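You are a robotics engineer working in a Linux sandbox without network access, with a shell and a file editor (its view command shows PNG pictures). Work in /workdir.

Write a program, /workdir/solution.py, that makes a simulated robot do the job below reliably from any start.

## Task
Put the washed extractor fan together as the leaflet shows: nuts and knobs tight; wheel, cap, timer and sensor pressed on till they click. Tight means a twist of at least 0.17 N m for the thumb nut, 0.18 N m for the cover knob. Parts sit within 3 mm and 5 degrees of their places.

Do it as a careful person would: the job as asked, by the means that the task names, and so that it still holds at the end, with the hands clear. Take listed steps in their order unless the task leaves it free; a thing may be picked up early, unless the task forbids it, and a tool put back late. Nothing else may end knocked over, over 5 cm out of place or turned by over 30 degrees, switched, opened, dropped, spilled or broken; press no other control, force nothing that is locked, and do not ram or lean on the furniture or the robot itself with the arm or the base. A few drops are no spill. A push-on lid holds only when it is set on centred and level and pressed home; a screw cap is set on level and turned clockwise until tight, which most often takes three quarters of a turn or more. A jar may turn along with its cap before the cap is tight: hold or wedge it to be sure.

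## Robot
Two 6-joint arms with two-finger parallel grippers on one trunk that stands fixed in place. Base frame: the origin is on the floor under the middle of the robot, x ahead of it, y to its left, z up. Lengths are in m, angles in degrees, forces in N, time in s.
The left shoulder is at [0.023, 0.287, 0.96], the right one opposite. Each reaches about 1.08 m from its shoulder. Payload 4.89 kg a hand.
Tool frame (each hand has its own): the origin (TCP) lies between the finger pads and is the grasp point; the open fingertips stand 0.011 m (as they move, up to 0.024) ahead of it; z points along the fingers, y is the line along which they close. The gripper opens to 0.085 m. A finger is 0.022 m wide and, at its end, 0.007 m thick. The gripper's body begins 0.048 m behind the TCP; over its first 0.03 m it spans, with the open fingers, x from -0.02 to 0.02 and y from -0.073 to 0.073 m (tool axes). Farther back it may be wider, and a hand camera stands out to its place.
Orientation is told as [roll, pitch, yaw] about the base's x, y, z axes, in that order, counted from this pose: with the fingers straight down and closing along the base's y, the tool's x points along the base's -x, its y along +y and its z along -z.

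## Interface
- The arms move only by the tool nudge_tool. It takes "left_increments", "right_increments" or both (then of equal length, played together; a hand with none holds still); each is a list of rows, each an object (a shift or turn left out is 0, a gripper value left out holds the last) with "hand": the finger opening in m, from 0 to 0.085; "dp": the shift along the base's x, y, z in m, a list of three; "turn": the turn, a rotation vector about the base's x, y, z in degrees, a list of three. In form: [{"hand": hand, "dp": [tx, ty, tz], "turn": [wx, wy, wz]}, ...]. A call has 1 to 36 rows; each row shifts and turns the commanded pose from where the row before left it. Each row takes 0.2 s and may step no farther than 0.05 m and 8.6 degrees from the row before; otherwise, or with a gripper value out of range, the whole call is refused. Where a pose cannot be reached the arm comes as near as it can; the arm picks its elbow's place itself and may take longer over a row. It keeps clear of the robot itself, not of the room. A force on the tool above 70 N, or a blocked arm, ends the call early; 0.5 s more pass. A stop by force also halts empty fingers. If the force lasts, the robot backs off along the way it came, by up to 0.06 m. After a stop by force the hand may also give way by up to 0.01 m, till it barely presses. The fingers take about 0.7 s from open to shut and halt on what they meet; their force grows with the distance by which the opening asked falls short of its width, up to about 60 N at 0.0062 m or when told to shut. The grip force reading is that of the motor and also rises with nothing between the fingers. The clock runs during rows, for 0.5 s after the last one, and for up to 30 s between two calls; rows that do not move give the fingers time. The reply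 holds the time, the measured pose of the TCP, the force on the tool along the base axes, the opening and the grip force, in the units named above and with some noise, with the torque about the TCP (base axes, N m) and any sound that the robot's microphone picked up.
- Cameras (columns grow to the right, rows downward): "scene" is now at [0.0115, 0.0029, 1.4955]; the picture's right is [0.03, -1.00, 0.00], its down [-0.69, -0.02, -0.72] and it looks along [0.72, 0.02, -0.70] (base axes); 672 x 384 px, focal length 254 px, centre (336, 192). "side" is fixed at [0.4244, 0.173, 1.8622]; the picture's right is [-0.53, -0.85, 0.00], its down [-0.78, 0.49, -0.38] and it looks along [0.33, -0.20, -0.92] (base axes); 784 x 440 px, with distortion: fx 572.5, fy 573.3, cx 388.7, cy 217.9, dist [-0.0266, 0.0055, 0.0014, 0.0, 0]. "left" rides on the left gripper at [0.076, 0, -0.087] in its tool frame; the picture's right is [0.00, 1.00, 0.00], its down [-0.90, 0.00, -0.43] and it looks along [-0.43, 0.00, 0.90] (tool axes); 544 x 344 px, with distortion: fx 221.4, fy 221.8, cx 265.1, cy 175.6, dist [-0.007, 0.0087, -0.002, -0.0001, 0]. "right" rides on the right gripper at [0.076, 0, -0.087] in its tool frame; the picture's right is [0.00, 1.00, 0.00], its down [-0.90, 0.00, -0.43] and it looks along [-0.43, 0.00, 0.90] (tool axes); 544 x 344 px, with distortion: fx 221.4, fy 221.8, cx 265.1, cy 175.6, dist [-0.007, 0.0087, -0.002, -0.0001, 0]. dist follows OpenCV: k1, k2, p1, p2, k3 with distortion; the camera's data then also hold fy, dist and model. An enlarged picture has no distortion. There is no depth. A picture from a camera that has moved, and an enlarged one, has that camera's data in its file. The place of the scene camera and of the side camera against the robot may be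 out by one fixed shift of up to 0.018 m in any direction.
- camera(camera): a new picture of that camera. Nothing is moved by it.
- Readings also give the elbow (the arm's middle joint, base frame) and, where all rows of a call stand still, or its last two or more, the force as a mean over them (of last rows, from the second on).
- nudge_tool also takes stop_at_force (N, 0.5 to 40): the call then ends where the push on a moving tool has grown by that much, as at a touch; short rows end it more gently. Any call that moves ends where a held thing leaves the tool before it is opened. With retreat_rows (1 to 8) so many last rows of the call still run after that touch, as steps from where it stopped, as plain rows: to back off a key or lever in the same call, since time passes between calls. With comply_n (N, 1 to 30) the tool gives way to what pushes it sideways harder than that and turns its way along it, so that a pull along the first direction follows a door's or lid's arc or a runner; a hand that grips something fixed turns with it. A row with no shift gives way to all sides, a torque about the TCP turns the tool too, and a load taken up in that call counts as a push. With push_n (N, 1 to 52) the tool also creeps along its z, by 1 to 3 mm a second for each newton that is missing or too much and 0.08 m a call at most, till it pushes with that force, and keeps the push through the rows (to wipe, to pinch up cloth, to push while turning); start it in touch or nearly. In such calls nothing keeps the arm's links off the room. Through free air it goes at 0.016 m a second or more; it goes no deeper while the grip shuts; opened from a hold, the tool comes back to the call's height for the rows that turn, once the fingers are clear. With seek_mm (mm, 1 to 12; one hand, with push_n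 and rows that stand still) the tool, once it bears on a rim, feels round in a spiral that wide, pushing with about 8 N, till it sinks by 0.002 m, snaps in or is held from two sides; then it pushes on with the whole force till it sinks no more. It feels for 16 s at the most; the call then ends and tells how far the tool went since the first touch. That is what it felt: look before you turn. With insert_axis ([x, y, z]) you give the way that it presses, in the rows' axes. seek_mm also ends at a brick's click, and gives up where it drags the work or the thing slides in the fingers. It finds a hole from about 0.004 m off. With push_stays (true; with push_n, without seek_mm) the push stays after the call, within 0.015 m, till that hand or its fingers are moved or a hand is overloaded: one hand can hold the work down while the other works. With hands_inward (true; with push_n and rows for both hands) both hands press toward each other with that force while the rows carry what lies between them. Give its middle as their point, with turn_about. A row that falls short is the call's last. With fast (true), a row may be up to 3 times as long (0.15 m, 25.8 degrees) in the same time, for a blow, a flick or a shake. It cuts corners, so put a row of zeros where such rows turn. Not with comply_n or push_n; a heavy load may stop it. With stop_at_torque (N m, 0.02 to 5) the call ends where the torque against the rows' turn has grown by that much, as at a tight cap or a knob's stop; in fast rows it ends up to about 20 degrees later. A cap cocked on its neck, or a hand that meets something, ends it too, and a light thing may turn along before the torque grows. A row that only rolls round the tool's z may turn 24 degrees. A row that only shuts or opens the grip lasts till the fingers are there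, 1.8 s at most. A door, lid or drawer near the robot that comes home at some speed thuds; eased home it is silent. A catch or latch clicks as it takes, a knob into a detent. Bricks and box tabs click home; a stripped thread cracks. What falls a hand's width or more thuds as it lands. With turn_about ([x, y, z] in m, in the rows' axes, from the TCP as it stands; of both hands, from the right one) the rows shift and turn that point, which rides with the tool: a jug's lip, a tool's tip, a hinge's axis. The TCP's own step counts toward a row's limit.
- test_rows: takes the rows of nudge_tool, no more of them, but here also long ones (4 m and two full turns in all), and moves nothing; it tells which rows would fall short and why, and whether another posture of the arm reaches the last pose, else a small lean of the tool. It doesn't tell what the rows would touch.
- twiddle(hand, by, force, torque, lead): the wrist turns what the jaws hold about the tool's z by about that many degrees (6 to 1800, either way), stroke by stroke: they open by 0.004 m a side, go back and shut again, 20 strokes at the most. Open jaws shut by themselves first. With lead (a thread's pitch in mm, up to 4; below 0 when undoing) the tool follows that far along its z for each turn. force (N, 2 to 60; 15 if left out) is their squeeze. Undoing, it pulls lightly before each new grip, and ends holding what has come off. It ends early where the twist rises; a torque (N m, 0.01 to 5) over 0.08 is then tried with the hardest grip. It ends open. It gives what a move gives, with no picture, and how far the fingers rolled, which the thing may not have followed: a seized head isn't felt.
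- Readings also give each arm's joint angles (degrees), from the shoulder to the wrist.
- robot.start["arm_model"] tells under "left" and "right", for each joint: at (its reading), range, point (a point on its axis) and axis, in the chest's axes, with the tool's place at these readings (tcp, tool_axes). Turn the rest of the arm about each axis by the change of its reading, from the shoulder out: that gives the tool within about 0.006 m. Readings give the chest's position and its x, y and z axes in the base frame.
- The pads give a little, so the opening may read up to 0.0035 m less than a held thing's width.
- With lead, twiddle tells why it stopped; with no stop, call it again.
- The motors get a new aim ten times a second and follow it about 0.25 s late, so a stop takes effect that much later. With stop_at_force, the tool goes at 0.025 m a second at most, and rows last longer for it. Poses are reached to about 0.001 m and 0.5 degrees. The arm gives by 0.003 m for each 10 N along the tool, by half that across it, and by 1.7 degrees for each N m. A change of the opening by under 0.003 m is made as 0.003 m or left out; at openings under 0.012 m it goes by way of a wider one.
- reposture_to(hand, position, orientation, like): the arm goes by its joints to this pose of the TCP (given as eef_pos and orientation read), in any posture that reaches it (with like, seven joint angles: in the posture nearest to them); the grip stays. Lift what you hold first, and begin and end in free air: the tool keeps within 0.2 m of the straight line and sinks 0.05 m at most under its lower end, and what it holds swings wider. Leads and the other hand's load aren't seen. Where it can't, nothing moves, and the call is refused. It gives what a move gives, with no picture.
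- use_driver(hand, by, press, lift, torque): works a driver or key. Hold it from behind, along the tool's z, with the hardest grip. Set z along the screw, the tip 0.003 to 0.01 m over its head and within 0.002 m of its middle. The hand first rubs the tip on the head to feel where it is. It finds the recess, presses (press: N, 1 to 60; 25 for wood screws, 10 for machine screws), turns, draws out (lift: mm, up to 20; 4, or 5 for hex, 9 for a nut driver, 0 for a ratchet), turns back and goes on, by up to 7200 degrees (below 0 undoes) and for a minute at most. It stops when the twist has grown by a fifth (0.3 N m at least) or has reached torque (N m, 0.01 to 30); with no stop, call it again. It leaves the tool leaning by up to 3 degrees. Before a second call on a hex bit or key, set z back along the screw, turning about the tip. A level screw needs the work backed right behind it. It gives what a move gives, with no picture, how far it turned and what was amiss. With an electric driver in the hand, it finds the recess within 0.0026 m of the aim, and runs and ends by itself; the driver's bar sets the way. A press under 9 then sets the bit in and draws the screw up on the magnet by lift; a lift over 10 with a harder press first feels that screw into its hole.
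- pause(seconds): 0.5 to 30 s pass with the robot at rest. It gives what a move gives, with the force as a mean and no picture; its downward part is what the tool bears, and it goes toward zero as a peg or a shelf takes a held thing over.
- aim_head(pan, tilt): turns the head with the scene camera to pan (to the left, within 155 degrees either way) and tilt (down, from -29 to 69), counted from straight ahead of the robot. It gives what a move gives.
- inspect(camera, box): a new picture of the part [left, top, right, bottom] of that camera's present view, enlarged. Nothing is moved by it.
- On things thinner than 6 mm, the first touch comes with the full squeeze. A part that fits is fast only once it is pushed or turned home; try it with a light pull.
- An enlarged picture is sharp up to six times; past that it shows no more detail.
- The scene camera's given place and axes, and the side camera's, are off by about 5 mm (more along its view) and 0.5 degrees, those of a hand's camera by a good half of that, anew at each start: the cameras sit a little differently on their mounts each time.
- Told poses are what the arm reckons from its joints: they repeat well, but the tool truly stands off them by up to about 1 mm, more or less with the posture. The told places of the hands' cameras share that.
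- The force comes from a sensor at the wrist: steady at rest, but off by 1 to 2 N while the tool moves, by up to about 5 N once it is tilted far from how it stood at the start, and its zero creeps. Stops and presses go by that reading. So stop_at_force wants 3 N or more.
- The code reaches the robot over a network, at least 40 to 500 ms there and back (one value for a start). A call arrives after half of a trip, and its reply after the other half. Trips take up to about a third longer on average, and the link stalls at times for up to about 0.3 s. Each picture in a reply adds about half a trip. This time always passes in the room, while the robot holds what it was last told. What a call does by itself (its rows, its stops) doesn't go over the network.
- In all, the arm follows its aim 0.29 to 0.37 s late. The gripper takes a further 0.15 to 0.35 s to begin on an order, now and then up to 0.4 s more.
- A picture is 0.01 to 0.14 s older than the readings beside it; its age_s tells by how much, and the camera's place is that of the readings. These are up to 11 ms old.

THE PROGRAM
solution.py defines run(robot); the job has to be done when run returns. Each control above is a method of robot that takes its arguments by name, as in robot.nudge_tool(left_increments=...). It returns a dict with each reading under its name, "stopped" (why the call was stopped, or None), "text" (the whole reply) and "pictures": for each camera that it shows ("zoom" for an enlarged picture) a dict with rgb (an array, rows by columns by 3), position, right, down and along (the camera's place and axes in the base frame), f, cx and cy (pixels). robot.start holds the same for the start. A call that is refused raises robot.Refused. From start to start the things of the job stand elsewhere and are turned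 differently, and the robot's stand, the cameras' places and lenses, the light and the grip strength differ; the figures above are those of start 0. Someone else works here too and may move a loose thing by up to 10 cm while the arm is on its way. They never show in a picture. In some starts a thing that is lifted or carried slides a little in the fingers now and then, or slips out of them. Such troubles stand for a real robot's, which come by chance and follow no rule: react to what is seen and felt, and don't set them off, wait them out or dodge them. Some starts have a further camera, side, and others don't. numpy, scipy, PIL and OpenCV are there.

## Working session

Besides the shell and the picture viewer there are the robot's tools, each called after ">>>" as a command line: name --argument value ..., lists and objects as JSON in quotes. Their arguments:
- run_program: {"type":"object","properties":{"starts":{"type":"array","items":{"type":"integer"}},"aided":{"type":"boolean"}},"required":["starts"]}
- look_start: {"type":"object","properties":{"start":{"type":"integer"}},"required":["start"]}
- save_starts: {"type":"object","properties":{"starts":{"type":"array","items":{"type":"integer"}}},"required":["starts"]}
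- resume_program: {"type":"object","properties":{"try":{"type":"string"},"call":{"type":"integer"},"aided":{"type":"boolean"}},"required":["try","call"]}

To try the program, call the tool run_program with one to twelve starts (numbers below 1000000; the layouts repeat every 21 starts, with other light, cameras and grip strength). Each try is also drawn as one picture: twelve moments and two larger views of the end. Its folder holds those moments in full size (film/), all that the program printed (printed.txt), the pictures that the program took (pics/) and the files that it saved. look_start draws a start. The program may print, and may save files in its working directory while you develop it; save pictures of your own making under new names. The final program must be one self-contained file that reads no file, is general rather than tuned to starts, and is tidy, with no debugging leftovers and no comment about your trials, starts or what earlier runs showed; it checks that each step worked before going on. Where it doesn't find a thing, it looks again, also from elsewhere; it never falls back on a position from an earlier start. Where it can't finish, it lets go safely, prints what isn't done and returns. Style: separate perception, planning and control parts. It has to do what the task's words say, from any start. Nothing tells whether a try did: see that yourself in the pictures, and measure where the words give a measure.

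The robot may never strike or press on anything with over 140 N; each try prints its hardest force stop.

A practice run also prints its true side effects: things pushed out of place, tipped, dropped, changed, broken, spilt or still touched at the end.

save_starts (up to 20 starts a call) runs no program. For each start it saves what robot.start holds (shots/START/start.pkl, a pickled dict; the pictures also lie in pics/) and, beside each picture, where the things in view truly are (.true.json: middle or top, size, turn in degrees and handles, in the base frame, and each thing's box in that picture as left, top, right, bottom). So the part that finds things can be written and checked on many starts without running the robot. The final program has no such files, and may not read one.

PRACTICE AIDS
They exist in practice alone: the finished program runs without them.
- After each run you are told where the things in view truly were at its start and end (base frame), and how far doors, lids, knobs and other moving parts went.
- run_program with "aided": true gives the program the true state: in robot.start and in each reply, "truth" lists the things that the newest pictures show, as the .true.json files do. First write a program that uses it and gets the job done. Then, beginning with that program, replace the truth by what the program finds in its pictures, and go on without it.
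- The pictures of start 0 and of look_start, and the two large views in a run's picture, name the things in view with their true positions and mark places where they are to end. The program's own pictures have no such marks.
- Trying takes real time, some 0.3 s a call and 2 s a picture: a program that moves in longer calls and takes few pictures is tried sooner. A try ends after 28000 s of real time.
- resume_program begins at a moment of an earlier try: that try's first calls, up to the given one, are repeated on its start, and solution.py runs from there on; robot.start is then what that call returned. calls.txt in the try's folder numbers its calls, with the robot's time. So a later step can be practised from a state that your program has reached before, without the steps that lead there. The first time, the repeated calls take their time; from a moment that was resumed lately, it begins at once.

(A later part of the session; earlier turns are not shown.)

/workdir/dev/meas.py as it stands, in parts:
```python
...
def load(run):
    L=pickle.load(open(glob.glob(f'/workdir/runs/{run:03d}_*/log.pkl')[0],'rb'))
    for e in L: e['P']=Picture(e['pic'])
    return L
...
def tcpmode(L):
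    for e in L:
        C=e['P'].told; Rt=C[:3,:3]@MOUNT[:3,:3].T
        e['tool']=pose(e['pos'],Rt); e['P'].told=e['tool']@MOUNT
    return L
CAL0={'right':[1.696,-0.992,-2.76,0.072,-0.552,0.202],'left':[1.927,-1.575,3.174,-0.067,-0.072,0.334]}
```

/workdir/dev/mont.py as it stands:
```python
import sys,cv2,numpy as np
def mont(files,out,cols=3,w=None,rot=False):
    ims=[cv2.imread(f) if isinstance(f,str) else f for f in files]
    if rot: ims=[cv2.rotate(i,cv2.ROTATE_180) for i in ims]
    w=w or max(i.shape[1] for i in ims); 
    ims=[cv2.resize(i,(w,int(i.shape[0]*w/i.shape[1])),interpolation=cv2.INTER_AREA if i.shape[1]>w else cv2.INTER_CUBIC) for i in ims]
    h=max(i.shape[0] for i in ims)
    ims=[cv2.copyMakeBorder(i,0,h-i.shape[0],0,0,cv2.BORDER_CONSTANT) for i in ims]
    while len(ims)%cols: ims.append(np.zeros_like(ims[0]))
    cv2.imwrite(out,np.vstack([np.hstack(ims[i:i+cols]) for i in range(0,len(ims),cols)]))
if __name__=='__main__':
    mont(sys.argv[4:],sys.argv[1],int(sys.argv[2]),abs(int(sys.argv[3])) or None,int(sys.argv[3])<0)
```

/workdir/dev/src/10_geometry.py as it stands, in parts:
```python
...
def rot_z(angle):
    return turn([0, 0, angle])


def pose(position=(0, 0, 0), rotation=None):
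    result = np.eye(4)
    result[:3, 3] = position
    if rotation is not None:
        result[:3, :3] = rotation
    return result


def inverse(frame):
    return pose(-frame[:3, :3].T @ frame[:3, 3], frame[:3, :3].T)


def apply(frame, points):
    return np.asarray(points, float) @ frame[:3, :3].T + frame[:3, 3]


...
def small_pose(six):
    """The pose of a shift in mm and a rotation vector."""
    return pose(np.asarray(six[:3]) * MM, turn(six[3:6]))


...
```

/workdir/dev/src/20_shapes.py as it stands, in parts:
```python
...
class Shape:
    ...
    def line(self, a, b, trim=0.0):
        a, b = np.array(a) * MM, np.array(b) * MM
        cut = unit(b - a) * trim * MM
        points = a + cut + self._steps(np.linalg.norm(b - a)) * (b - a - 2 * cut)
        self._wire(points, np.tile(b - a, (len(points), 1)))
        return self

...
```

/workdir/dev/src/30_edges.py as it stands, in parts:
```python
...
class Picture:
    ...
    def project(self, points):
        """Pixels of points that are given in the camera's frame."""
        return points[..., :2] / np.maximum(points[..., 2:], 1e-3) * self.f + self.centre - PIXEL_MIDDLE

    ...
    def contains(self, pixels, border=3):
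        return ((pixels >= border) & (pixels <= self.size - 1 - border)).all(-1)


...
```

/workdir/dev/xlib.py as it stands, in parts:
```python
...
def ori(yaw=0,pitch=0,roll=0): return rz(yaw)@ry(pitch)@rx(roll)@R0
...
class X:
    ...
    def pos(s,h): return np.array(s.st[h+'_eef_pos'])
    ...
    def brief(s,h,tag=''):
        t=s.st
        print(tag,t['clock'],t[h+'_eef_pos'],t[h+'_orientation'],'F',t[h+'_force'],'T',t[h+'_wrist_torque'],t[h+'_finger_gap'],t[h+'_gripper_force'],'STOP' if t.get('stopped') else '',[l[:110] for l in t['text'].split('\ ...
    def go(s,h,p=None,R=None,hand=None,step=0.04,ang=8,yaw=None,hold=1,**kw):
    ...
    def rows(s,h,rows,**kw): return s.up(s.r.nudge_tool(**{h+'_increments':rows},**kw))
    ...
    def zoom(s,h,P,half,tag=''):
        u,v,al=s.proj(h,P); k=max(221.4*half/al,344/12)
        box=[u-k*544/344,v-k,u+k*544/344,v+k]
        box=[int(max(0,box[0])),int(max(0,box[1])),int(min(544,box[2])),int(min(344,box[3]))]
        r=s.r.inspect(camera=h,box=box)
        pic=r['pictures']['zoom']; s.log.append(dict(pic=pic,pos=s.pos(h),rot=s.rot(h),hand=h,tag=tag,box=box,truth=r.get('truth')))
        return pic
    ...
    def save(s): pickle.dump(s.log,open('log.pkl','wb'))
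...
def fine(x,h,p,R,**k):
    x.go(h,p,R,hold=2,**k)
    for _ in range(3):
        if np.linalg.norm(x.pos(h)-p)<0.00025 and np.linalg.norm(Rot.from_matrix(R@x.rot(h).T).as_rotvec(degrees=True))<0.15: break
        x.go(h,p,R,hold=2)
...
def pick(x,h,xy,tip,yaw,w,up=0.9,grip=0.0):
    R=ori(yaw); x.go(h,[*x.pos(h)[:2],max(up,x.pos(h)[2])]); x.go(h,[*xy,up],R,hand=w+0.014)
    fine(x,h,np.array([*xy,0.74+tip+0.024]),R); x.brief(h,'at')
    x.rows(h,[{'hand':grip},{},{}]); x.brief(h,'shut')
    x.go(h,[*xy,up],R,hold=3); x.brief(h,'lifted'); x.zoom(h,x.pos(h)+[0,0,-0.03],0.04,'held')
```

```bash
cd /workdir; cat dev/e7.py; cat runs/009_start0/calls.txt | tail -5; cat runs/009_start0/printed.txt | cut -c1-260 | tail -30; ls runs/009_start0
```

```text
def nutyaw(x):
    r=x.r.inspect(camera='right',box=[220,170,310,240])
    return [(t['yaw'],t['centre'][2]) for t in r['truth'] if t['name']=='thumb nut' and t['centre'][0]>0.84]
def sh(x,tag):
    t=x.st; txt=[l[:150] for l in t['text'].split('\n') if not l.startswith(('left','right','chest','head','clock','stopped in'))]; st=t['stopped']
    T=[t['right_wrist_torque'][2]]
    for k in range(3): T.append(x.up(x.r.pause(seconds=0.5))['right_wrist_torque'][2])
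    print(tag,t['right_eef_pos'][2],t['right_orientation'][2],T,t['right_finger_gap'],'STOP' if st else '',txt,nutyaw(x))
def run(robot):
    x=X(robot); h='right'
    x.rows(h,[{'hand':0.032},{},{}]+[{'turn':[0,0,24]}]*5+[{'dp':[0,0,0.001]}]); sh(x,'open')
    for rep in range(3):
        y=nutyaw(x)[0][0]; yaw=40+(y+15-40)%30
        x.go(h,None,ori(yaw),hold=2)
        x.rows(h,[{'hand':0.0},{},{},{}]); sh(x,'hard')
        for k in range(12):
            x.rows(h,[{'turn':[0,0,-4]},{},{}]); sh(x,'4deg')
        x.rows(h,[{'hand':0.032},{},{}]); sh(x,'open')
347 710.4 s nudge_tool
348 711.6 s pause
349 712.8 s pause
350 714.0 s pause
351 714.1 s inspect
4deg 0.8242 11.7 [0.25, 0.28, 0.21, 0.16] 0.0249  [] [(-147.0, 0.803)]
open 0.8234 11.2 [-0.01, -0.01, 0.0, -0.01] 0.0323  [] [(-147.0, 0.803)]
hard 0.8234 48.1 [-0.01, -0.04, 0.04, -0.07] 0.024  [] [(-147.0, 0.803)]
4deg 0.8234 44.4 [0.45, 0.23, 0.23, 0.25] 0.0244  [] [(-148.0, 0.803)]
4deg 0.8233 40.4 [0.47, 0.21, 0.28, 0.17] 0.0244  [] [(-149.0, 0.803)]
4deg 0.8232 36.1 [0.36, 0.14, 0.2, 0.22] 0.0249  [] [(-149.0, 0.803)]
4deg 0.8234 32.1 [0.26, 0.09, 0.06, 0.13] 0.0249  [] [(-150.0, 0.803)]
4deg 0.8237 28.0 [0.21, 0.05, 0.06, 0.06] 0.0249  [] [(-150.0, 0.803)]
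4deg 0.8241 24.0 [0.12, 0.03, 0.04, -0.12] 0.0249  [] [(-150.0, 0.803)]
4deg 0.8243 19.8 [-0.01, -0.1, -0.1, -0.17] 0.0244  [] [(-149.0, 0.803)]
4deg 0.8243 15.9 [0.18, 0.0, 0.08, 0.0] 0.024  [] [(-149.0, 0.803)]
4deg 0.8242 12.4 [0.4, 0.2, 0.16, 0.15] 0.0244  [] [(-150.0, 0.803)]
4deg 0.8241 8.4 [0.33, 0.33, 0.23, 0.2] 0.0249  [] [(-151.0, 0.803)]
4deg 0.8239 4.4 [0.37, 0.16, 0.25, 0.24] 0.0249  [] [(-151.0, 0.803)]
4deg 0.8238 0.1 [0.29, 0.11, 0.12, 0.11] 0.0249  [] [(-152.0, 0.803)]
open 0.8238 0.1 [0.0, 0.0, 0.0, 0.01] 0.0317  [] [(-152.0, 0.803)]
hard 0.8237 42.8 [-0.05, -0.05, 0.04, 0.13] 0.024  [] [(-152.0, 0.803)]
4deg 0.8237 39.4 [0.34, 0.31, 0.17, 0.28] 0.0244  [] [(-152.0, 0.803)]
4deg 0.8236 35.2 [0.37, 0.17, 0.15, 0.27] 0.0249  [] [(-153.0, 0.803)]
4deg 0.8233 31.2 [0.24, 0.19, 0.3, 0.12] 0.0249  [] [(-153.0, 0.803)]
4deg 0.8237 26.9 [0.12, 0.05, -0.01, -0.03] 0.0249  [] [(-154.0, 0.803)]
4deg 0.8242 22.9 [0.17, 0.14, 0.05, -0.06] 0.0249  [] [(-154.0, 0.803)]
4deg 0.8246 18.8 [0.06, -0.09, 0.02, -0.11] 0.0249  [] [(-153.0, 0.803)]
4deg 0.8245 14.8 [-0.08, -0.06, -0.12, -0.14] 0.0244  [] [(-153.0, 0.803)]
4deg 0.8242 11.1 [0.32, 0.25, 0.19, 0.02] 0.024  [] [(-153.0, 0.803)]
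4deg 0.8242 7.5 [0.34, 0.23, 0.29, 0.31] 0.0244  [] [(-154.0, 0.803)]
4deg 0.8241 3.5 [0.39, 0.3, 0.15, 0.26] 0.0249  [] [(-155.0, 0.803)]
4deg 0.824 -0.9 [0.28, 0.24, 0.12, 0.16] 0.0249  [] [(-155.0, 0.803)]
4deg 0.8239 -4.9 [0.32, 0.18, 0.09, 0.06] 0.0249  [] [(-155.0, 0.803)]
open 0.8239 -5.0 [0.0, 0.0, -0.01, 0.0] 0.0317  [] [(-155.0, 0.803)]
calls.txt
film
film.png
pics
printed.txt
solution.py
```

```bash
cd /workdir; cat > dev/e8.py <<'E'
PC=np.array([0.8152,0.0])
def look(x,h,tag,name,P):
    x.zoom(h,P,0.05,tag)
    print('   truth',[(t['name'],t['centre'],t['yaw'],t['tilt']) for t in x.log[-1]['truth'] if t['name']==name])
def standup(x,h,name,c,yaw,w,axis_h,spot):
    d=np.array([math.cos(math.radians(yaw)),math.sin(math.radians(yaw)),0])
    R=ori(yaw,45); corner=np.array([c[0],c[1],0.7425])+d*0.005
    p=corner-R@np.array([-0.011,0,0.024])
    x.go(h,[*x.pos(h)[:2],0.95]); x.go(h,[p[0],p[1],0.9],R,hand=w+0.010); fine(x,h,p,R); x.brief(h,'at')
    x.rows(h,[{'hand':0.0},{},{}]); x.brief(h,'shut')
    foot=np.array([c[0],c[1],0.74+axis_h])-d*0.017; rel=R.T@(foot-p)
    x.go(h,[p[0],p[1],0.9],hold=2); look(x,h,'held',name,x.pos(h)+R@rel)
    R2=ori(yaw,-45); q=np.array([*spot,0.74])-R2@rel
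    x.go(h,[q[0],q[1],0.9],R2); look(x,h,'held',name,x.pos(h)+R2@rel)
    fine(x,h,q+[0,0,0.005],R2); x.rows(h,[{'dp':[0,0,-0.001]}]*8,stop_at_force=4); x.brief(h,'down'); print('expected',q)
    x.rows(h,[{'hand':w+0.010},{},{}]); x.go(h,x.pos(h)+[0,0,0.08],hold=2); look(x,h,'stood',name,np.array([*spot,0.76]))
    return [t for t in x.log[-1]['truth'] if t['name']==name][0]
def insert(x,h,name,xy,yaw,tip,press):
    R=ori(yaw); z0=0.764+tip+0.024
    x.go(h,[*x.pos(h)[:2],0.93]); x.go(h,[*xy,0.93],R); fine(x,h,np.array([*xy,z0+0.018]),R); look(x,h,'over',name,np.array([*xy,0.785]))
    x.rows(h,[{'dp':[0,0,-0.001]}]*22,stop_at_force=5); x.brief(h,'touch'); print('seated would be',z0); look(x,h,'touch',name,np.array([*xy,0.785]))
    for f in press:
        x.rows(h,[{}]*10,push_n=f); x.brief(h,'push%d'%f); look(x,h,'push',name,np.array([*xy,0.785]))
def run(robot):
    x=X(robot); h='right'
    t=standup(x,h,'humidity sensor',(0.669,-0.359),5,0.018,0.009,(0.70,-0.36))
    pick(x,h,t['centre'][:2],0.020,20,0.018)
    insert(x,h,'humidity sensor',PC+[0.0522,0.0779],20,0.020,(10,20,30,40,50))
    x.rows(h,[{'hand':0.03},{},{}]); x.go(h,x.pos(h)+[0,0,0.1],hold=2); look(x,h,'end','humidity sensor',np.array([0.867,0.078,0.78]))
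    x.go(h,[0.786,-0.395,0.95])
    pick(x,h,(0.786,-0.395),0.030,-33,0.014)
    insert(x,h,'filter cassette',PC+[-0.0381,-0.0539],0,0.030,(10,20))
    x.rows(h,[{'hand':0.03},{},{}]); x.go(h,x.pos(h)+[0,0,0.1],hold=2); look(x,h,'end','filter cassette',np.array([0.777,-0.054,0.78]))
    x.go(h,[0.7,-0.2,0.95])
    pick(x,h,(0.651,-0.225),0.012,0,0.022); x.go(h,[0.68,-0.42,0.9]); x.go(h,[0.68,-0.42,0.777]); x.rows(h,[{'hand':0.035},{},{}]); x.go(h,[0.68,-0.42,0.95])
    t=standup(x,h,'timer module',(0.662,-0.13),-24,0.036,0.013,(0.68,-0.25))
    yaw=(t['yaw']+90)%180-90
    pick(x,h,t['centre'][:2],0.020,yaw,0.026)
    insert(x,h,'timer module',PC+[0.0518,-0.0601],90,0.020,(10,20,30,40,50))
    x.rows(h,[{'hand':0.04},{},{}]); x.go(h,x.pos(h)+[0,0,0.1],hold=2); look(x,h,'end','timer module',np.array([0.867,-0.06,0.78]))
    x.save()
E
cat dev/xlib.py dev/e8.py > solution.py
```

```text
(no output)
```

>>> run_program --starts '[0]' --aided true

```text
start 0: the program ran to its end; ended at 225 s after 140 calls; force stops 1, the hardest at 98 N; side effects: none; picture: runs/010_start0/film.png
truly, at the start (base frame, m): fan motor middle [0.851, -0.19, 0.784], turned -162.0 degrees; filter cassette middle [0.786, -0.395, 0.765], turned -123.0 degrees; fan cover middle [0.875, 0.325, 0.798], turned 43.0 degrees; thumb nut middle [0.777, -0.188, 0.746], turned 57.0 degrees; thumb nut middle [0.909, -0.283, 0.746], turned -103.0 degrees; blower wheel middle [0.651, -0.225, 0.756], turned 5.0 degrees; shaft cap middle [0.809, -0.313, 0.746], turned -147.0 degrees; timer module middle [0.662, -0.13, 0.753], turned 66.0 degrees; humidity sensor middle [0.669, -0.359, 0.749], turned 5.0 degrees; cover knob middle [0.688, 0.341, 0.75], turned -52.0 degrees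; cover knob middle [0.703, 0.245, 0.75], turned 160.0 degrees
truly, at the end (base frame, m): fan motor middle [0.851, -0.19, 0.784], turned -162.0 degrees; filter cassette middle [0.778, -0.052, 0.789], turned -90.0 degrees; fan cover middle [0.875, 0.325, 0.798], turned 43.0 degrees; thumb nut middle [0.777, -0.188, 0.746], turned 57.0 degrees; thumb nut middle [0.909, -0.283, 0.746], turned -103.0 degrees; blower wheel middle [0.681, -0.42, 0.756], turned 6.0 degrees; shaft cap middle [0.809, -0.313, 0.746], turned -147.0 degrees; timer module middle [0.862, -0.06, 0.784], turned 90.0 degrees; humidity sensor middle [0.853, 0.047, 0.781], turned -172.0 degrees; cover knob middle [0.688, 0.341, 0.75], turned -52.0 degrees; cover knob middle [0.703, 0.245, 0.75], turned 160.0 degrees; leaflet middle [1.097, -0.123, 0.873], turned -85.0 degrees
]
   truth [('timer module', [0.662, -0.13, 0.884], 66.0, 90)]
   truth [('timer module', [0.681, -0.25, 0.886], 66.0, 0)]
down 172.0 [0.6661, -0.2438, 0.7708] [0.0, -45.0, -24.4] F [-0.6, 2.0, 2.4] T [-0.06, 0.07, -0.18] 0.0361 59.5 STOP ['stops so far: 1, the hardest at 98 N', 'stopped in row 8 (right hand): the force on the tool changed by as much as was asked; the commanded pose now l']
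expected [ 0.66698313 -0.24420452  0.77119239]
   truth [('timer module', [0.679, -0.25, 0.757], 66.0, 0)]
at 187.2 [0.6794, -0.2496, 0.7849] [0.1, -0.2, 65.9] F [0.1, 0.0, 0.4] T [0.0, 0.01, 0.0] 0.0405 0.0  ['stops so far: 1, the hardest at 98 N']
shut 189.2 [0.6785, -0.2496, 0.7848] [0.1, -0.1, 65.9] F [-0.4, 0.2, 1.0] T [-0.02, -0.04, 0.0] 0.026 59.6  ['stops so far: 1, the hardest at 98 N']
lifted 191.3 [0.6793, -0.2497, 0.8996] [0.1, -0.2, 65.9] F [-0.6, 0.1, -0.7] T [-0.01, -0.07, -0.01] 0.026 60.5  ['stops so far: 1, the hardest at 98 N']
   truth [('timer module', [0.867, -0.06, 0.798], 90.0, 0)]
touch 204.2 [0.8677, -0.0594, 0.8209] [0.3, 0.0, 89.8] F [-0.6, -0.2, 0.9] T [0.05, -0.11, 0.02] 0.026 59.5 STOP ['stops so far: 1, the hardest at 98 N', 'stopped in row 9 (right hand): the force on the tool changed by as much as was asked; the commanded pose now l']
seated would be 0.808
   truth [('timer module', [0.867, -0.06, 0.793], 90.0, 0)]
push10 207.3 [0.868, -0.0592, 0.8207] [-0.1, -0.1, 89.8] F [-2.0, 0.7, 9.7] T [-0.09, -0.03, -0.01] 0.026 60.0  ['stops so far: 1, the hardest at 98 N']
   truth [('timer module', [0.868, -0.059, 0.793], 90.0, 0)]
push20 210.4 [0.8683, -0.0592, 0.8207] [-0.4, -0.2, 89.8] F [-4.5, 2.4, 18.4] T [-0.19, -0.11, 0.01] 0.026 59.8  ['stops so far: 1, the hardest at 98 N']
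   truth [('timer module', [0.868, -0.059, 0.793], 90.0, 0)]
push30 213.6 [0.8683, -0.0592, 0.8204] [-0.8, -0.3, 89.8] F [-6.2, -0.1, 29.7] T [-0.41, -0.14, -0.07] 0.026 59.6  ['stops so far: 1, the hardest at 98 N']
   truth [('timer module', [0.868, -0.059, 0.793], 90.0, 1)]
push40 216.7 [0.8681, -0.0592, 0.8202] [-0.9, -0.3, 89.9] F [-10.7, -1.7, 40.4] T [-0.29, -0.16, -0.09] 0.026 59.5  ['stops so far: 1, the hardest at 98 N']
   truth [('timer module', [0.868, -0.059, 0.793], 90.0, 1)]
push50 219.9 [0.8676, -0.0591, 0.8199] [-1.1, -0.3, 89.8] F [-13.6, -3.0, 50.2] T [-0.24, -0.11, -0.04] 0.026 59.8  ['stops so far: 1, the hardest at 98 N']
   truth [('timer module', [0.868, -0.059, 0.793], 90.0, 2)]
   truth [('timer module', [0.862, -0.06, 0.784], 90.0, 56)]
```

```bash
cd /workdir; cut -c1-230 runs/010_start0/printed.txt | head -48; ls runs/010_start0/pics | head -50
```

```text
at 10.5 [0.6843, -0.3582, 0.7674] [-0.5, 44.8, 4.6] F [0.5, -0.4, -1.4] T [0.02, 0.18, 0.0] 0.0284 0.0  []
shut 12.3 [0.6843, -0.357, 0.7674] [-0.5, 44.8, 4.6] F [0.6, -0.5, -1.4] T [0.05, 0.22, -0.01] 0.018 60.3  []
   truth [('humidity sensor', [0.667, -0.359, 0.882], -82.0, 90)]
   truth [('humidity sensor', [0.699, -0.36, 0.885], -171.0, 0)]
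down 26.9 [0.6819, -0.3611, 0.7722] [0.2, -45.3, 4.8] F [-0.3, 1.6, 1.9] T [-0.11, 0.1, -0.24] 0.018 59.4 STOP ['stopped in row 7 (right hand): the force on the tool changed by as much as was asked; the commanded pose now l']
expected [ 0.6818207  -0.36159048  0.77119239]
   truth [('humidity sensor', [0.7, -0.359, 0.757], -171.0, 0)]
at 40.7 [0.7003, -0.3591, 0.7838] [0.3, 0.0, 20.1] F [-0.2, 0.4, 0.4] T [-0.05, -0.03, 0.01] 0.0319 0.2  []
shut 42.8 [0.7003, -0.3592, 0.7839] [0.3, 0.0, 20.1] F [-0.4, 0.1, 0.2] T [0.0, -0.07, 0.01] 0.0176 59.9  []
lifted 44.9 [0.6999, -0.3591, 0.8997] [-0.2, 0.2, 20.0] F [-0.4, -0.4, -0.2] T [0.06, -0.06, 0.0] 0.0176 59.7  []
   truth [('humidity sensor', [0.85, 0.043, 0.858], -171.0, 1)]
touch 59.3 [0.8495, 0.043, 0.8623] [0.1, -1.1, 20.0] F [-0.1, -0.3, 0.2] T [0.05, -0.01, 0.03] 0.0176 59.6  []
seated would be 0.808
   truth [('humidity sensor', [0.85, 0.043, 0.836], -171.0, 1)]
push10 62.5 [0.8507, 0.044, 0.8226] [0.1, -1.1, 20.0] F [-0.4, 0.1, 0.2] T [-0.02, -0.04, 0.0] 0.0176 60.3  []
   truth [('humidity sensor', [0.851, 0.044, 0.796], -171.0, 1)]
push20 65.6 [0.8517, 0.0429, 0.808] [1.3, -1.1, 19.8] F [0.0, -3.9, 21.0] T [0.62, 0.56, -0.1] 0.0176 59.5  []
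   truth [('humidity sensor', [0.852, 0.043, 0.781], -171.0, 1)]
push30 68.8 [0.8523, 0.0434, 0.8077] [0.8, -1.4, 19.7] F [-1.6, -2.0, 30.7] T [0.29, 0.47, -0.18] 0.0176 59.9  []
   truth [('humidity sensor', [0.852, 0.044, 0.781], -172.0, 0)]
push40 71.9 [0.8523, 0.0434, 0.8077] [0.9, -1.4, 19.6] F [-3.4, -3.5, 40.8] T [0.32, 0.61, -0.21] 0.0176 59.7  []
   truth [('humidity sensor', [0.853, 0.044, 0.781], -172.0, 0)]
push50 75.1 [0.854, 0.0441, 0.7984] [0.6, -1.4, 19.1] F [7.5, 1.0, 44.5] T [0.05, 0.76, -0.5] 0.0176 59.7  []
   truth [('humidity sensor', [0.854, 0.044, 0.781], -172.0, 0)]
   truth [('humidity sensor', [0.853, 0.047, 0.781], -172.0, 0)]
at 92.5 [0.7854, -0.3948, 0.7942] [0.0, -0.5, -32.9] F [0.5, 0.1, -0.1] T [-0.02, 0.07, 0.01] 0.0275 0.1  ['stops so far: 1, the hardest at 98 N']
shut 94.5 [0.7854, -0.3948, 0.7943] [0.0, -0.5, -32.9] F [0.0, 0.1, -0.1] T [-0.01, 0.0, 0.0] 0.0141 60.0  ['stops so far: 1, the hardest at 98 N']
lifted 96.6 [0.7859, -0.3949, 0.8994] [0.0, 0.3, -32.9] F [-0.2, 0.0, -0.7] T [0.0, -0.02, 0.0] 0.0141 59.8  ['stops so far: 1, the hardest at 98 N']
   truth [('filter cassette', [0.777, -0.054, 0.806], -90.0, 1)]
touch 109.8 [0.777, -0.0537, 0.8326] [-0.3, 0.1, -0.1] F [0.2, 0.5, 1.0] T [-0.04, -0.04, 0.02] 0.0141 59.7 STOP ['stops so far: 1, the hardest at 98 N', 'stopped in row 8 (right hand): the force on the tool changed by as much as 
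seated would be 0.8180000000000001
   truth [('filter cassette', [0.778, -0.054, 0.803], -90.0, 1)]
push10 112.9 [0.777, -0.0535, 0.8322] [-0.4, -0.4, -0.1] F [-1.6, -0.4, 10.3] T [-0.09, -0.28, -0.02] 0.0141 58.8  ['stops so far: 1, the hardest at 98 N']
   truth [('filter cassette', [0.778, -0.054, 0.803], -90.0, 0)]
push20 116.0 [0.7773, -0.0533, 0.8324] [-0.3, -0.6, -0.1] F [-5.9, 0.8, 21.6] T [-0.24, -0.31, -0.02] 0.0141 59.3  ['stops so far: 1, the hardest at 98 N']
   truth [('filter cassette', [0.778, -0.053, 0.803], -90.0, 1)]
   truth [('filter cassette', [0.778, -0.052, 0.789], -90.0, 0)]
at 132.0 [0.6509, -0.2245, 0.7755] [-0.3, -0.2, -0.1] F [-0.6, -0.5, 0.1] T [0.06, -0.08, 0.01] 0.0363 0.1  ['stops so far: 1, the hardest at 98 N']
shut 134.2 [0.6509, -0.2246, 0.7756] [-0.3, -0.2, -0.1] F [-0.5, -0.1, 0.2] T [0.01, -0.07, 0.01] 0.022 59.4  ['stops so far: 1, the hardest at 98 N']
lifted 136.4 [0.651, -0.2245, 0.9] [0.2, 0.1, 0.4] F [0.1, 0.3, -0.7] T [-0.04, 0.04, -0.02] 0.0216 59.6  ['stops so far: 1, the hardest at 98 N']
at 155.0 [0.6743, -0.1355, 0.7666] [0.0, 45.0, -24.1] F [-0.6, -0.4, -1.5] T [0.11, 0.08, -0.02] 0.0464 0.0  ['stops so far: 1, the hardest at 98 N']
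shut 157.0 [0.6744, -0.1355, 0.7678] [0.0, 45.0, -24.1] F [-0.5, -0.4, -1.3] T [0.1, 0.1, 0.0] 0.0361 59.4  ['stops so far: 1, the hardest at 98 N']
   truth [('timer module', [0.662, -0.13, 0.884], 66.0, 90)]
   truth [('timer module', [0.681, -0.25, 0.886], 66.0, 0)]
down 172.0 [0.6661, -0.2438, 0.7708] [0.0, -45.0, -24.4] F [-0.6, 2.0, 2.4] T [-0.06, 0.07, -0.18] 0.0361 59.5 STOP ['stops so far: 1, the hardest at 98 N', 'stopped in row 8 (right hand): the force on the tool changed by as much 
expected [ 0.66698313 -0.24420452  0.77119239]
   truth [('timer module', [0.679, -0.25, 0.757], 66.0, 0)]
at 187.2 [0.6794, -0.2496, 0.7849] [0.1, -0.2, 65.9] F [0.1, 0.0, 0.4] T [0.0, 0.01, 0.0] 0.0405 0.0  ['stops so far: 1, the hardest at 98 N']
000_left.json
000_left.png
000_right.json
000_right.png
000_scene.json
000_scene.png
000_side.json
000_side.png
011_zoom.json
011_zoom.png
014_zoom.json
014_zoom.png
024_zoom.json
024_zoom.png
035_zoom.json
035_zoom.png
044_zoom.json
044_zoom.png
047_zoom.json
047_zoom.png
049_zoom.json
049_zoom.png
052_zoom.json
052_zoom.png
054_zoom.json
054_zoom.png
057_zoom.json
057_zoom.png
059_zoom.json
059_zoom.png
063_zoom.json
063_zoom.png
076_zoom.json
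076_zoom.png
084_zoom.json
084_zoom.png
087_zoom.json
087_zoom.png
089_zoom.json
089_zoom.png
092_zoom.json
092_zoom.png
095_zoom.json
095_zoom.png
107_zoom.json
107_zoom.png
123_zoom.json
123_zoom.png
125_zoom.json
125_zoom.png
```

View /workdir/runs/010_start0/film.png

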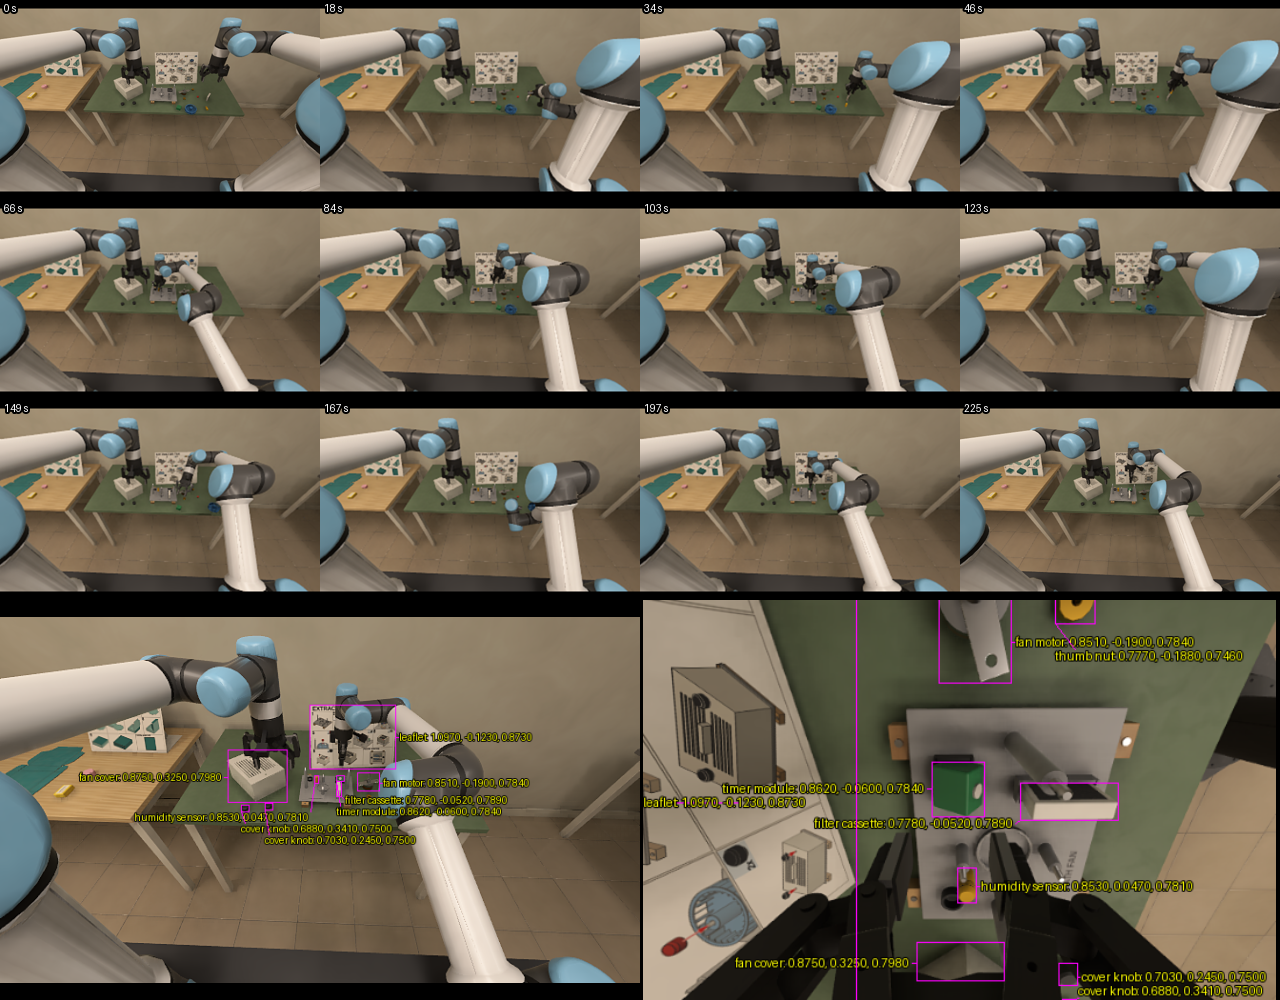

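```bash
cd /workdir; ls runs/010_start0/pics/*zoom.png | tail -12; python3 dev/mont.py /tmp/a.jpg 3 600 runs/010_start0/pics/{084,087,095}_zoom.png $(ls runs/010_start0/pics/*zoom.png | tail -8 | head -2) $(ls runs/010_start0/pics/*zoom.png | tail -1)
```

```text
runs/010_start0/pics/123_zoom.png
runs/010_start0/pics/125_zoom.png
runs/010_start0/pics/135_zoom.png
runs/010_start0/pics/145_zoom.png
runs/010_start0/pics/153_zoom.png
runs/010_start0/pics/155_zoom.png
runs/010_start0/pics/157_zoom.png
runs/010_start0/pics/160_zoom.png
runs/010_start0/pics/162_zoom.png
runs/010_start0/pics/164_zoom.png
runs/010_start0/pics/167_zoom.png
runs/010_start0/pics/170_zoom.png
```

View /tmp/a.jpg

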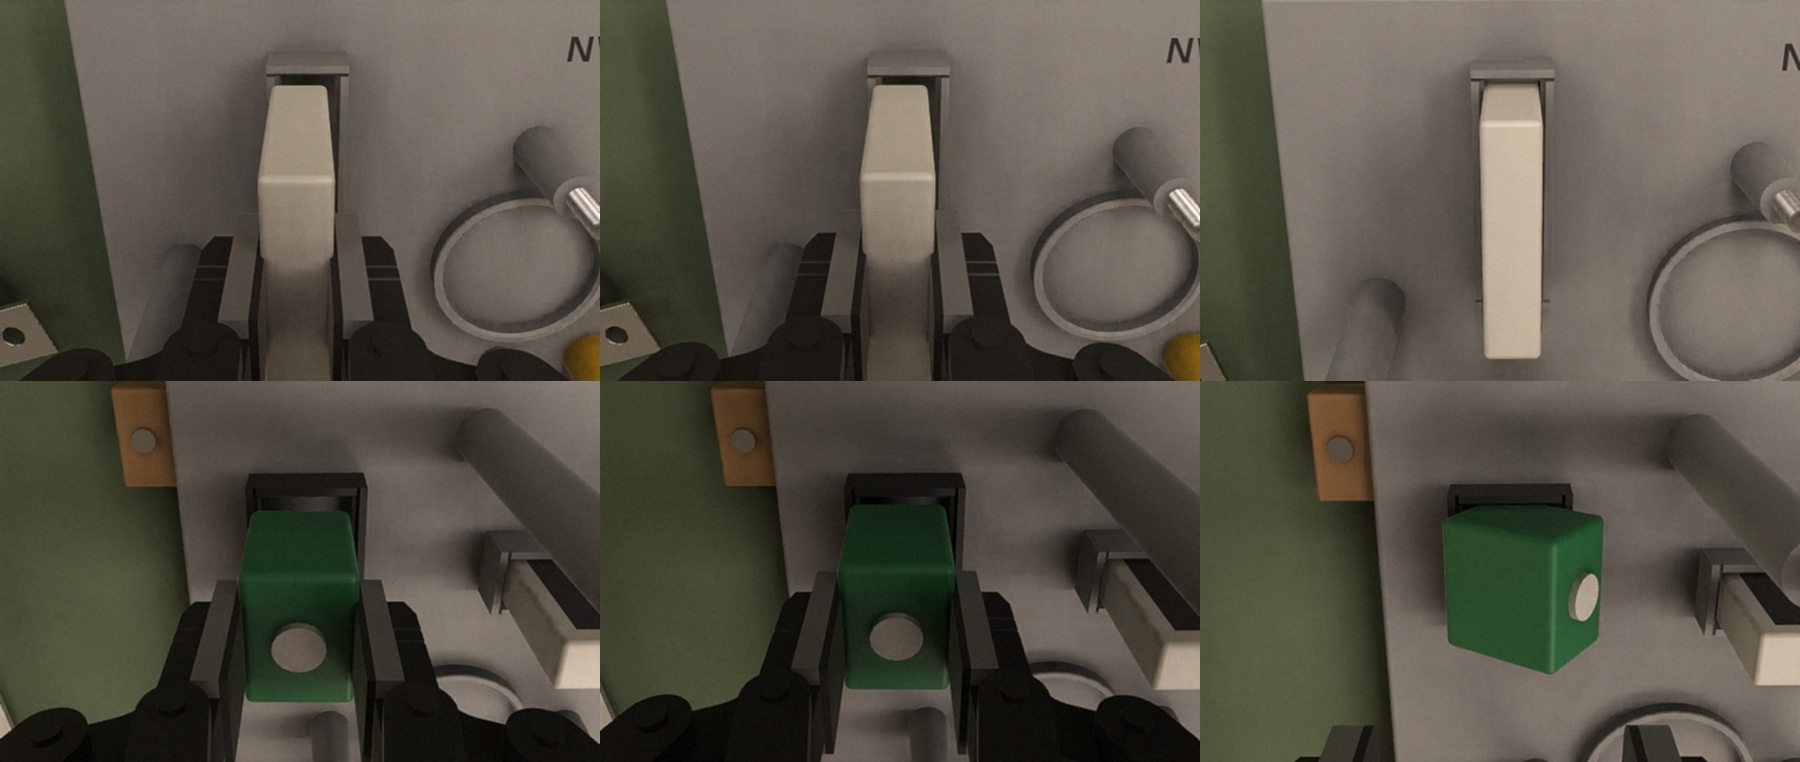

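```bash
cd /workdir; ls /tmp/*.pkl; cat dev/m_all.py | head -30; cat > /tmp/t.py <<'E'
exec(open('/workdir/dev/meas.py').read())
from mont import mont
L=[e for e in tcpmode(load(4)) if e['tag']=='plate']
_x=pickle.load(open('/tmp/cal0.pkl','rb')); print(_x); CAL0={'right':_x[6:12],'left':_x[12:18]}
PL=pose([0.8152,0,0.764],rot_z(-0.15))
def ortho(v,c,z,half=(45,30),res=14):
    T=inverse(v['P'].told@small_pose(CAL0[v['hand']]))@PL
    gy,gx=np.mgrid[-half[1]:half[1]:1/res,-half[0]:half[0]:1/res]
    P=np.stack([c[0]+gx,c[1]-gy,0*gx+z],-1)*MM
    px=v['P'].project(apply(T,P))
    ok=v['P'].contains(px).mean()
    im=cv2.remap(v['P'].rgb[:,:,::-1],px.astype(np.float32),None,cv2.INTER_CUBIC)
    im=(255*(im/255.)**0.55).astype(np.uint8)
    for k in range(-40,41,10):
        cv2.line(im,(int((k+half[0])*res),0),(int((k+half[0])*res),12),(0,255,255),1)
        cv2.line(im,(0,int((k+half[1])*res)),(12,int((k+half[1])*res)),(0,255,255),1)
    return ok*v['P'].f,im
if __name__=='__main__':
  out=[]
  for c,z in (((-38,-52),14),((50,-60),12),((52,78),12)):
    r=sorted([(ortho(v,c,z,res=1)[0],i) for i,v in enumerate(L)])[::-1]
    print(r[:8])
    out+=[ortho(L[i],c,z,res=7)[1] for _,i in r[:6:2]]
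  mont(out,'/tmp/a.jpg',3)
E
cd dev; PYTHONPATH=. python3 /tmp/t.py
```

```text
/tmp/cal0.pkl
/tmp/plate.pkl
/tmp/plate2.pkl
exec(open('/workdir/dev/m_plate.py').read().split("if __name__")[0])
tcpmode(L)
x,D=pickle.load(open('/tmp/plate2.pkl','rb'))
def place(x,v):
    c=x[6:12] if v['hand']=='right' else x[12:18]
    return inverse(v['P'].told@small_pose(c))@pose(np.array([0.815,0,0.764]))@small_pose(x[:6])
sp=np.r_[[10,10,.001,.001,.001,3],[3,3,3,.3,.3,.3]*2]
x=np.r_[0.15,0,0,0,0,-.15,CAL0['right'],CAL0['left']]; x[8]-=1; x[14]-=1;x[7]-=.5;x[13]-=.5
x,D=measure(L,build,D,list(D),place,sp,(1.5,1,.7,.5,.5,.4,.4),x)
pickle.dump(x,open('/tmp/cal0.pkl','wb'))Traceback (most recent call last):
  File "/tmp/t.py", line 1, in <module>
    exec(open('/workdir/dev/meas.py').read())
    ~~~~^^^^^^^^^^^^^^^^^^^^^^^^^^^^^^^^^^^^^
  File "<string>", line 2, in <module>
  File "<string>", line 6, in <module>
ModuleNotFoundError: No module named 'cv2'
```

View /tmp/a.jpg

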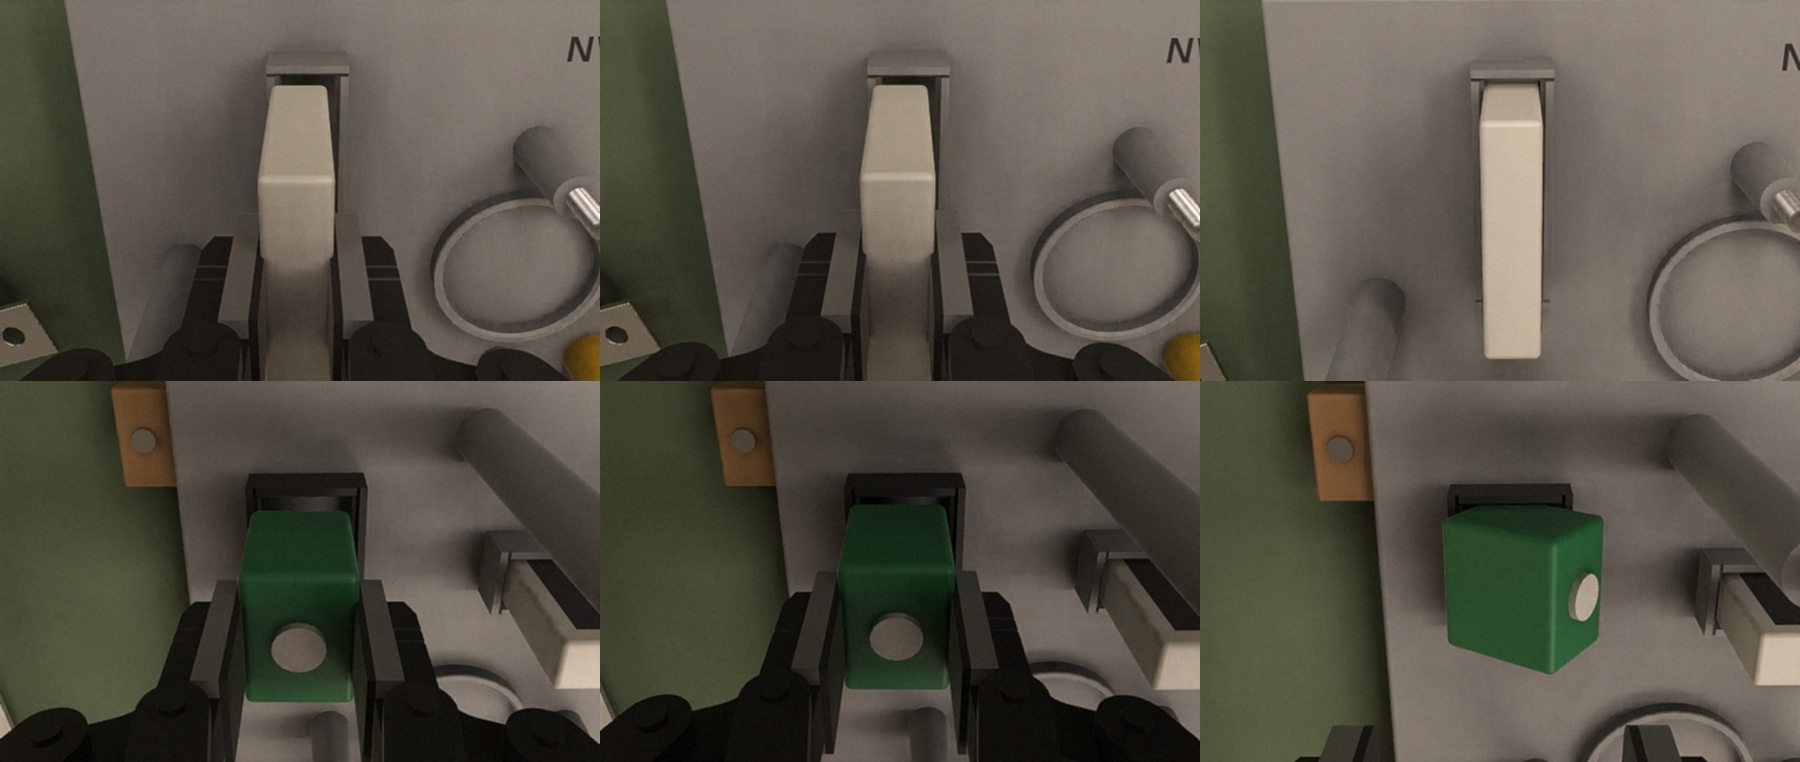

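```bash
cd /workdir/dev; echo $PYTHONPATH; cp /tmp/t.py m_ortho.py; cp /tmp/cal0.pkl .; python3 m_ortho.py
```

```text
[ 0.203 -0.09  -0.    -0.    -0.    -0.145  1.8   -0.144 -4.886  0.097 -0.572  0.193  1.78  -0.791  1.253 -0.047 -0.035  0.314]
[(np.float64(927.5466666666666), 52), (np.float64(925.68), 17), (np.float64(922.8183333333333), 7), (np.float64(908.7615555555554), 57), (np.float64(890.4944074074074), 62), (np.float64(881.5263333333332), 12), (np.float64(836.1482777777778), 59), (np.float64(831.9056666666667), 64)]
[(np.float64(859.56), 17), (np.float64(839.573), 7), (np.float64(829.1673333333333), 57), (np.float64(828.1666666666666), 52), (np.float64(670.3565555555556), 22), (np.float64(652.7094444444446), 62), (np.float64(642.2577777777778), 42), (np.float64(641.5243333333333), 12)]
[(np.float64(826.5), 51), (np.float64(826.5), 16), (np.float64(710.2451481481481), 21), (np.float64(682.3469074074075), 26), (np.float64(674.4286481481481), 41), (np.float64(656.7713333333332), 6), (np.float64(652.9307777777777), 56), (np.float64(596.3711481481482), 46)]
```

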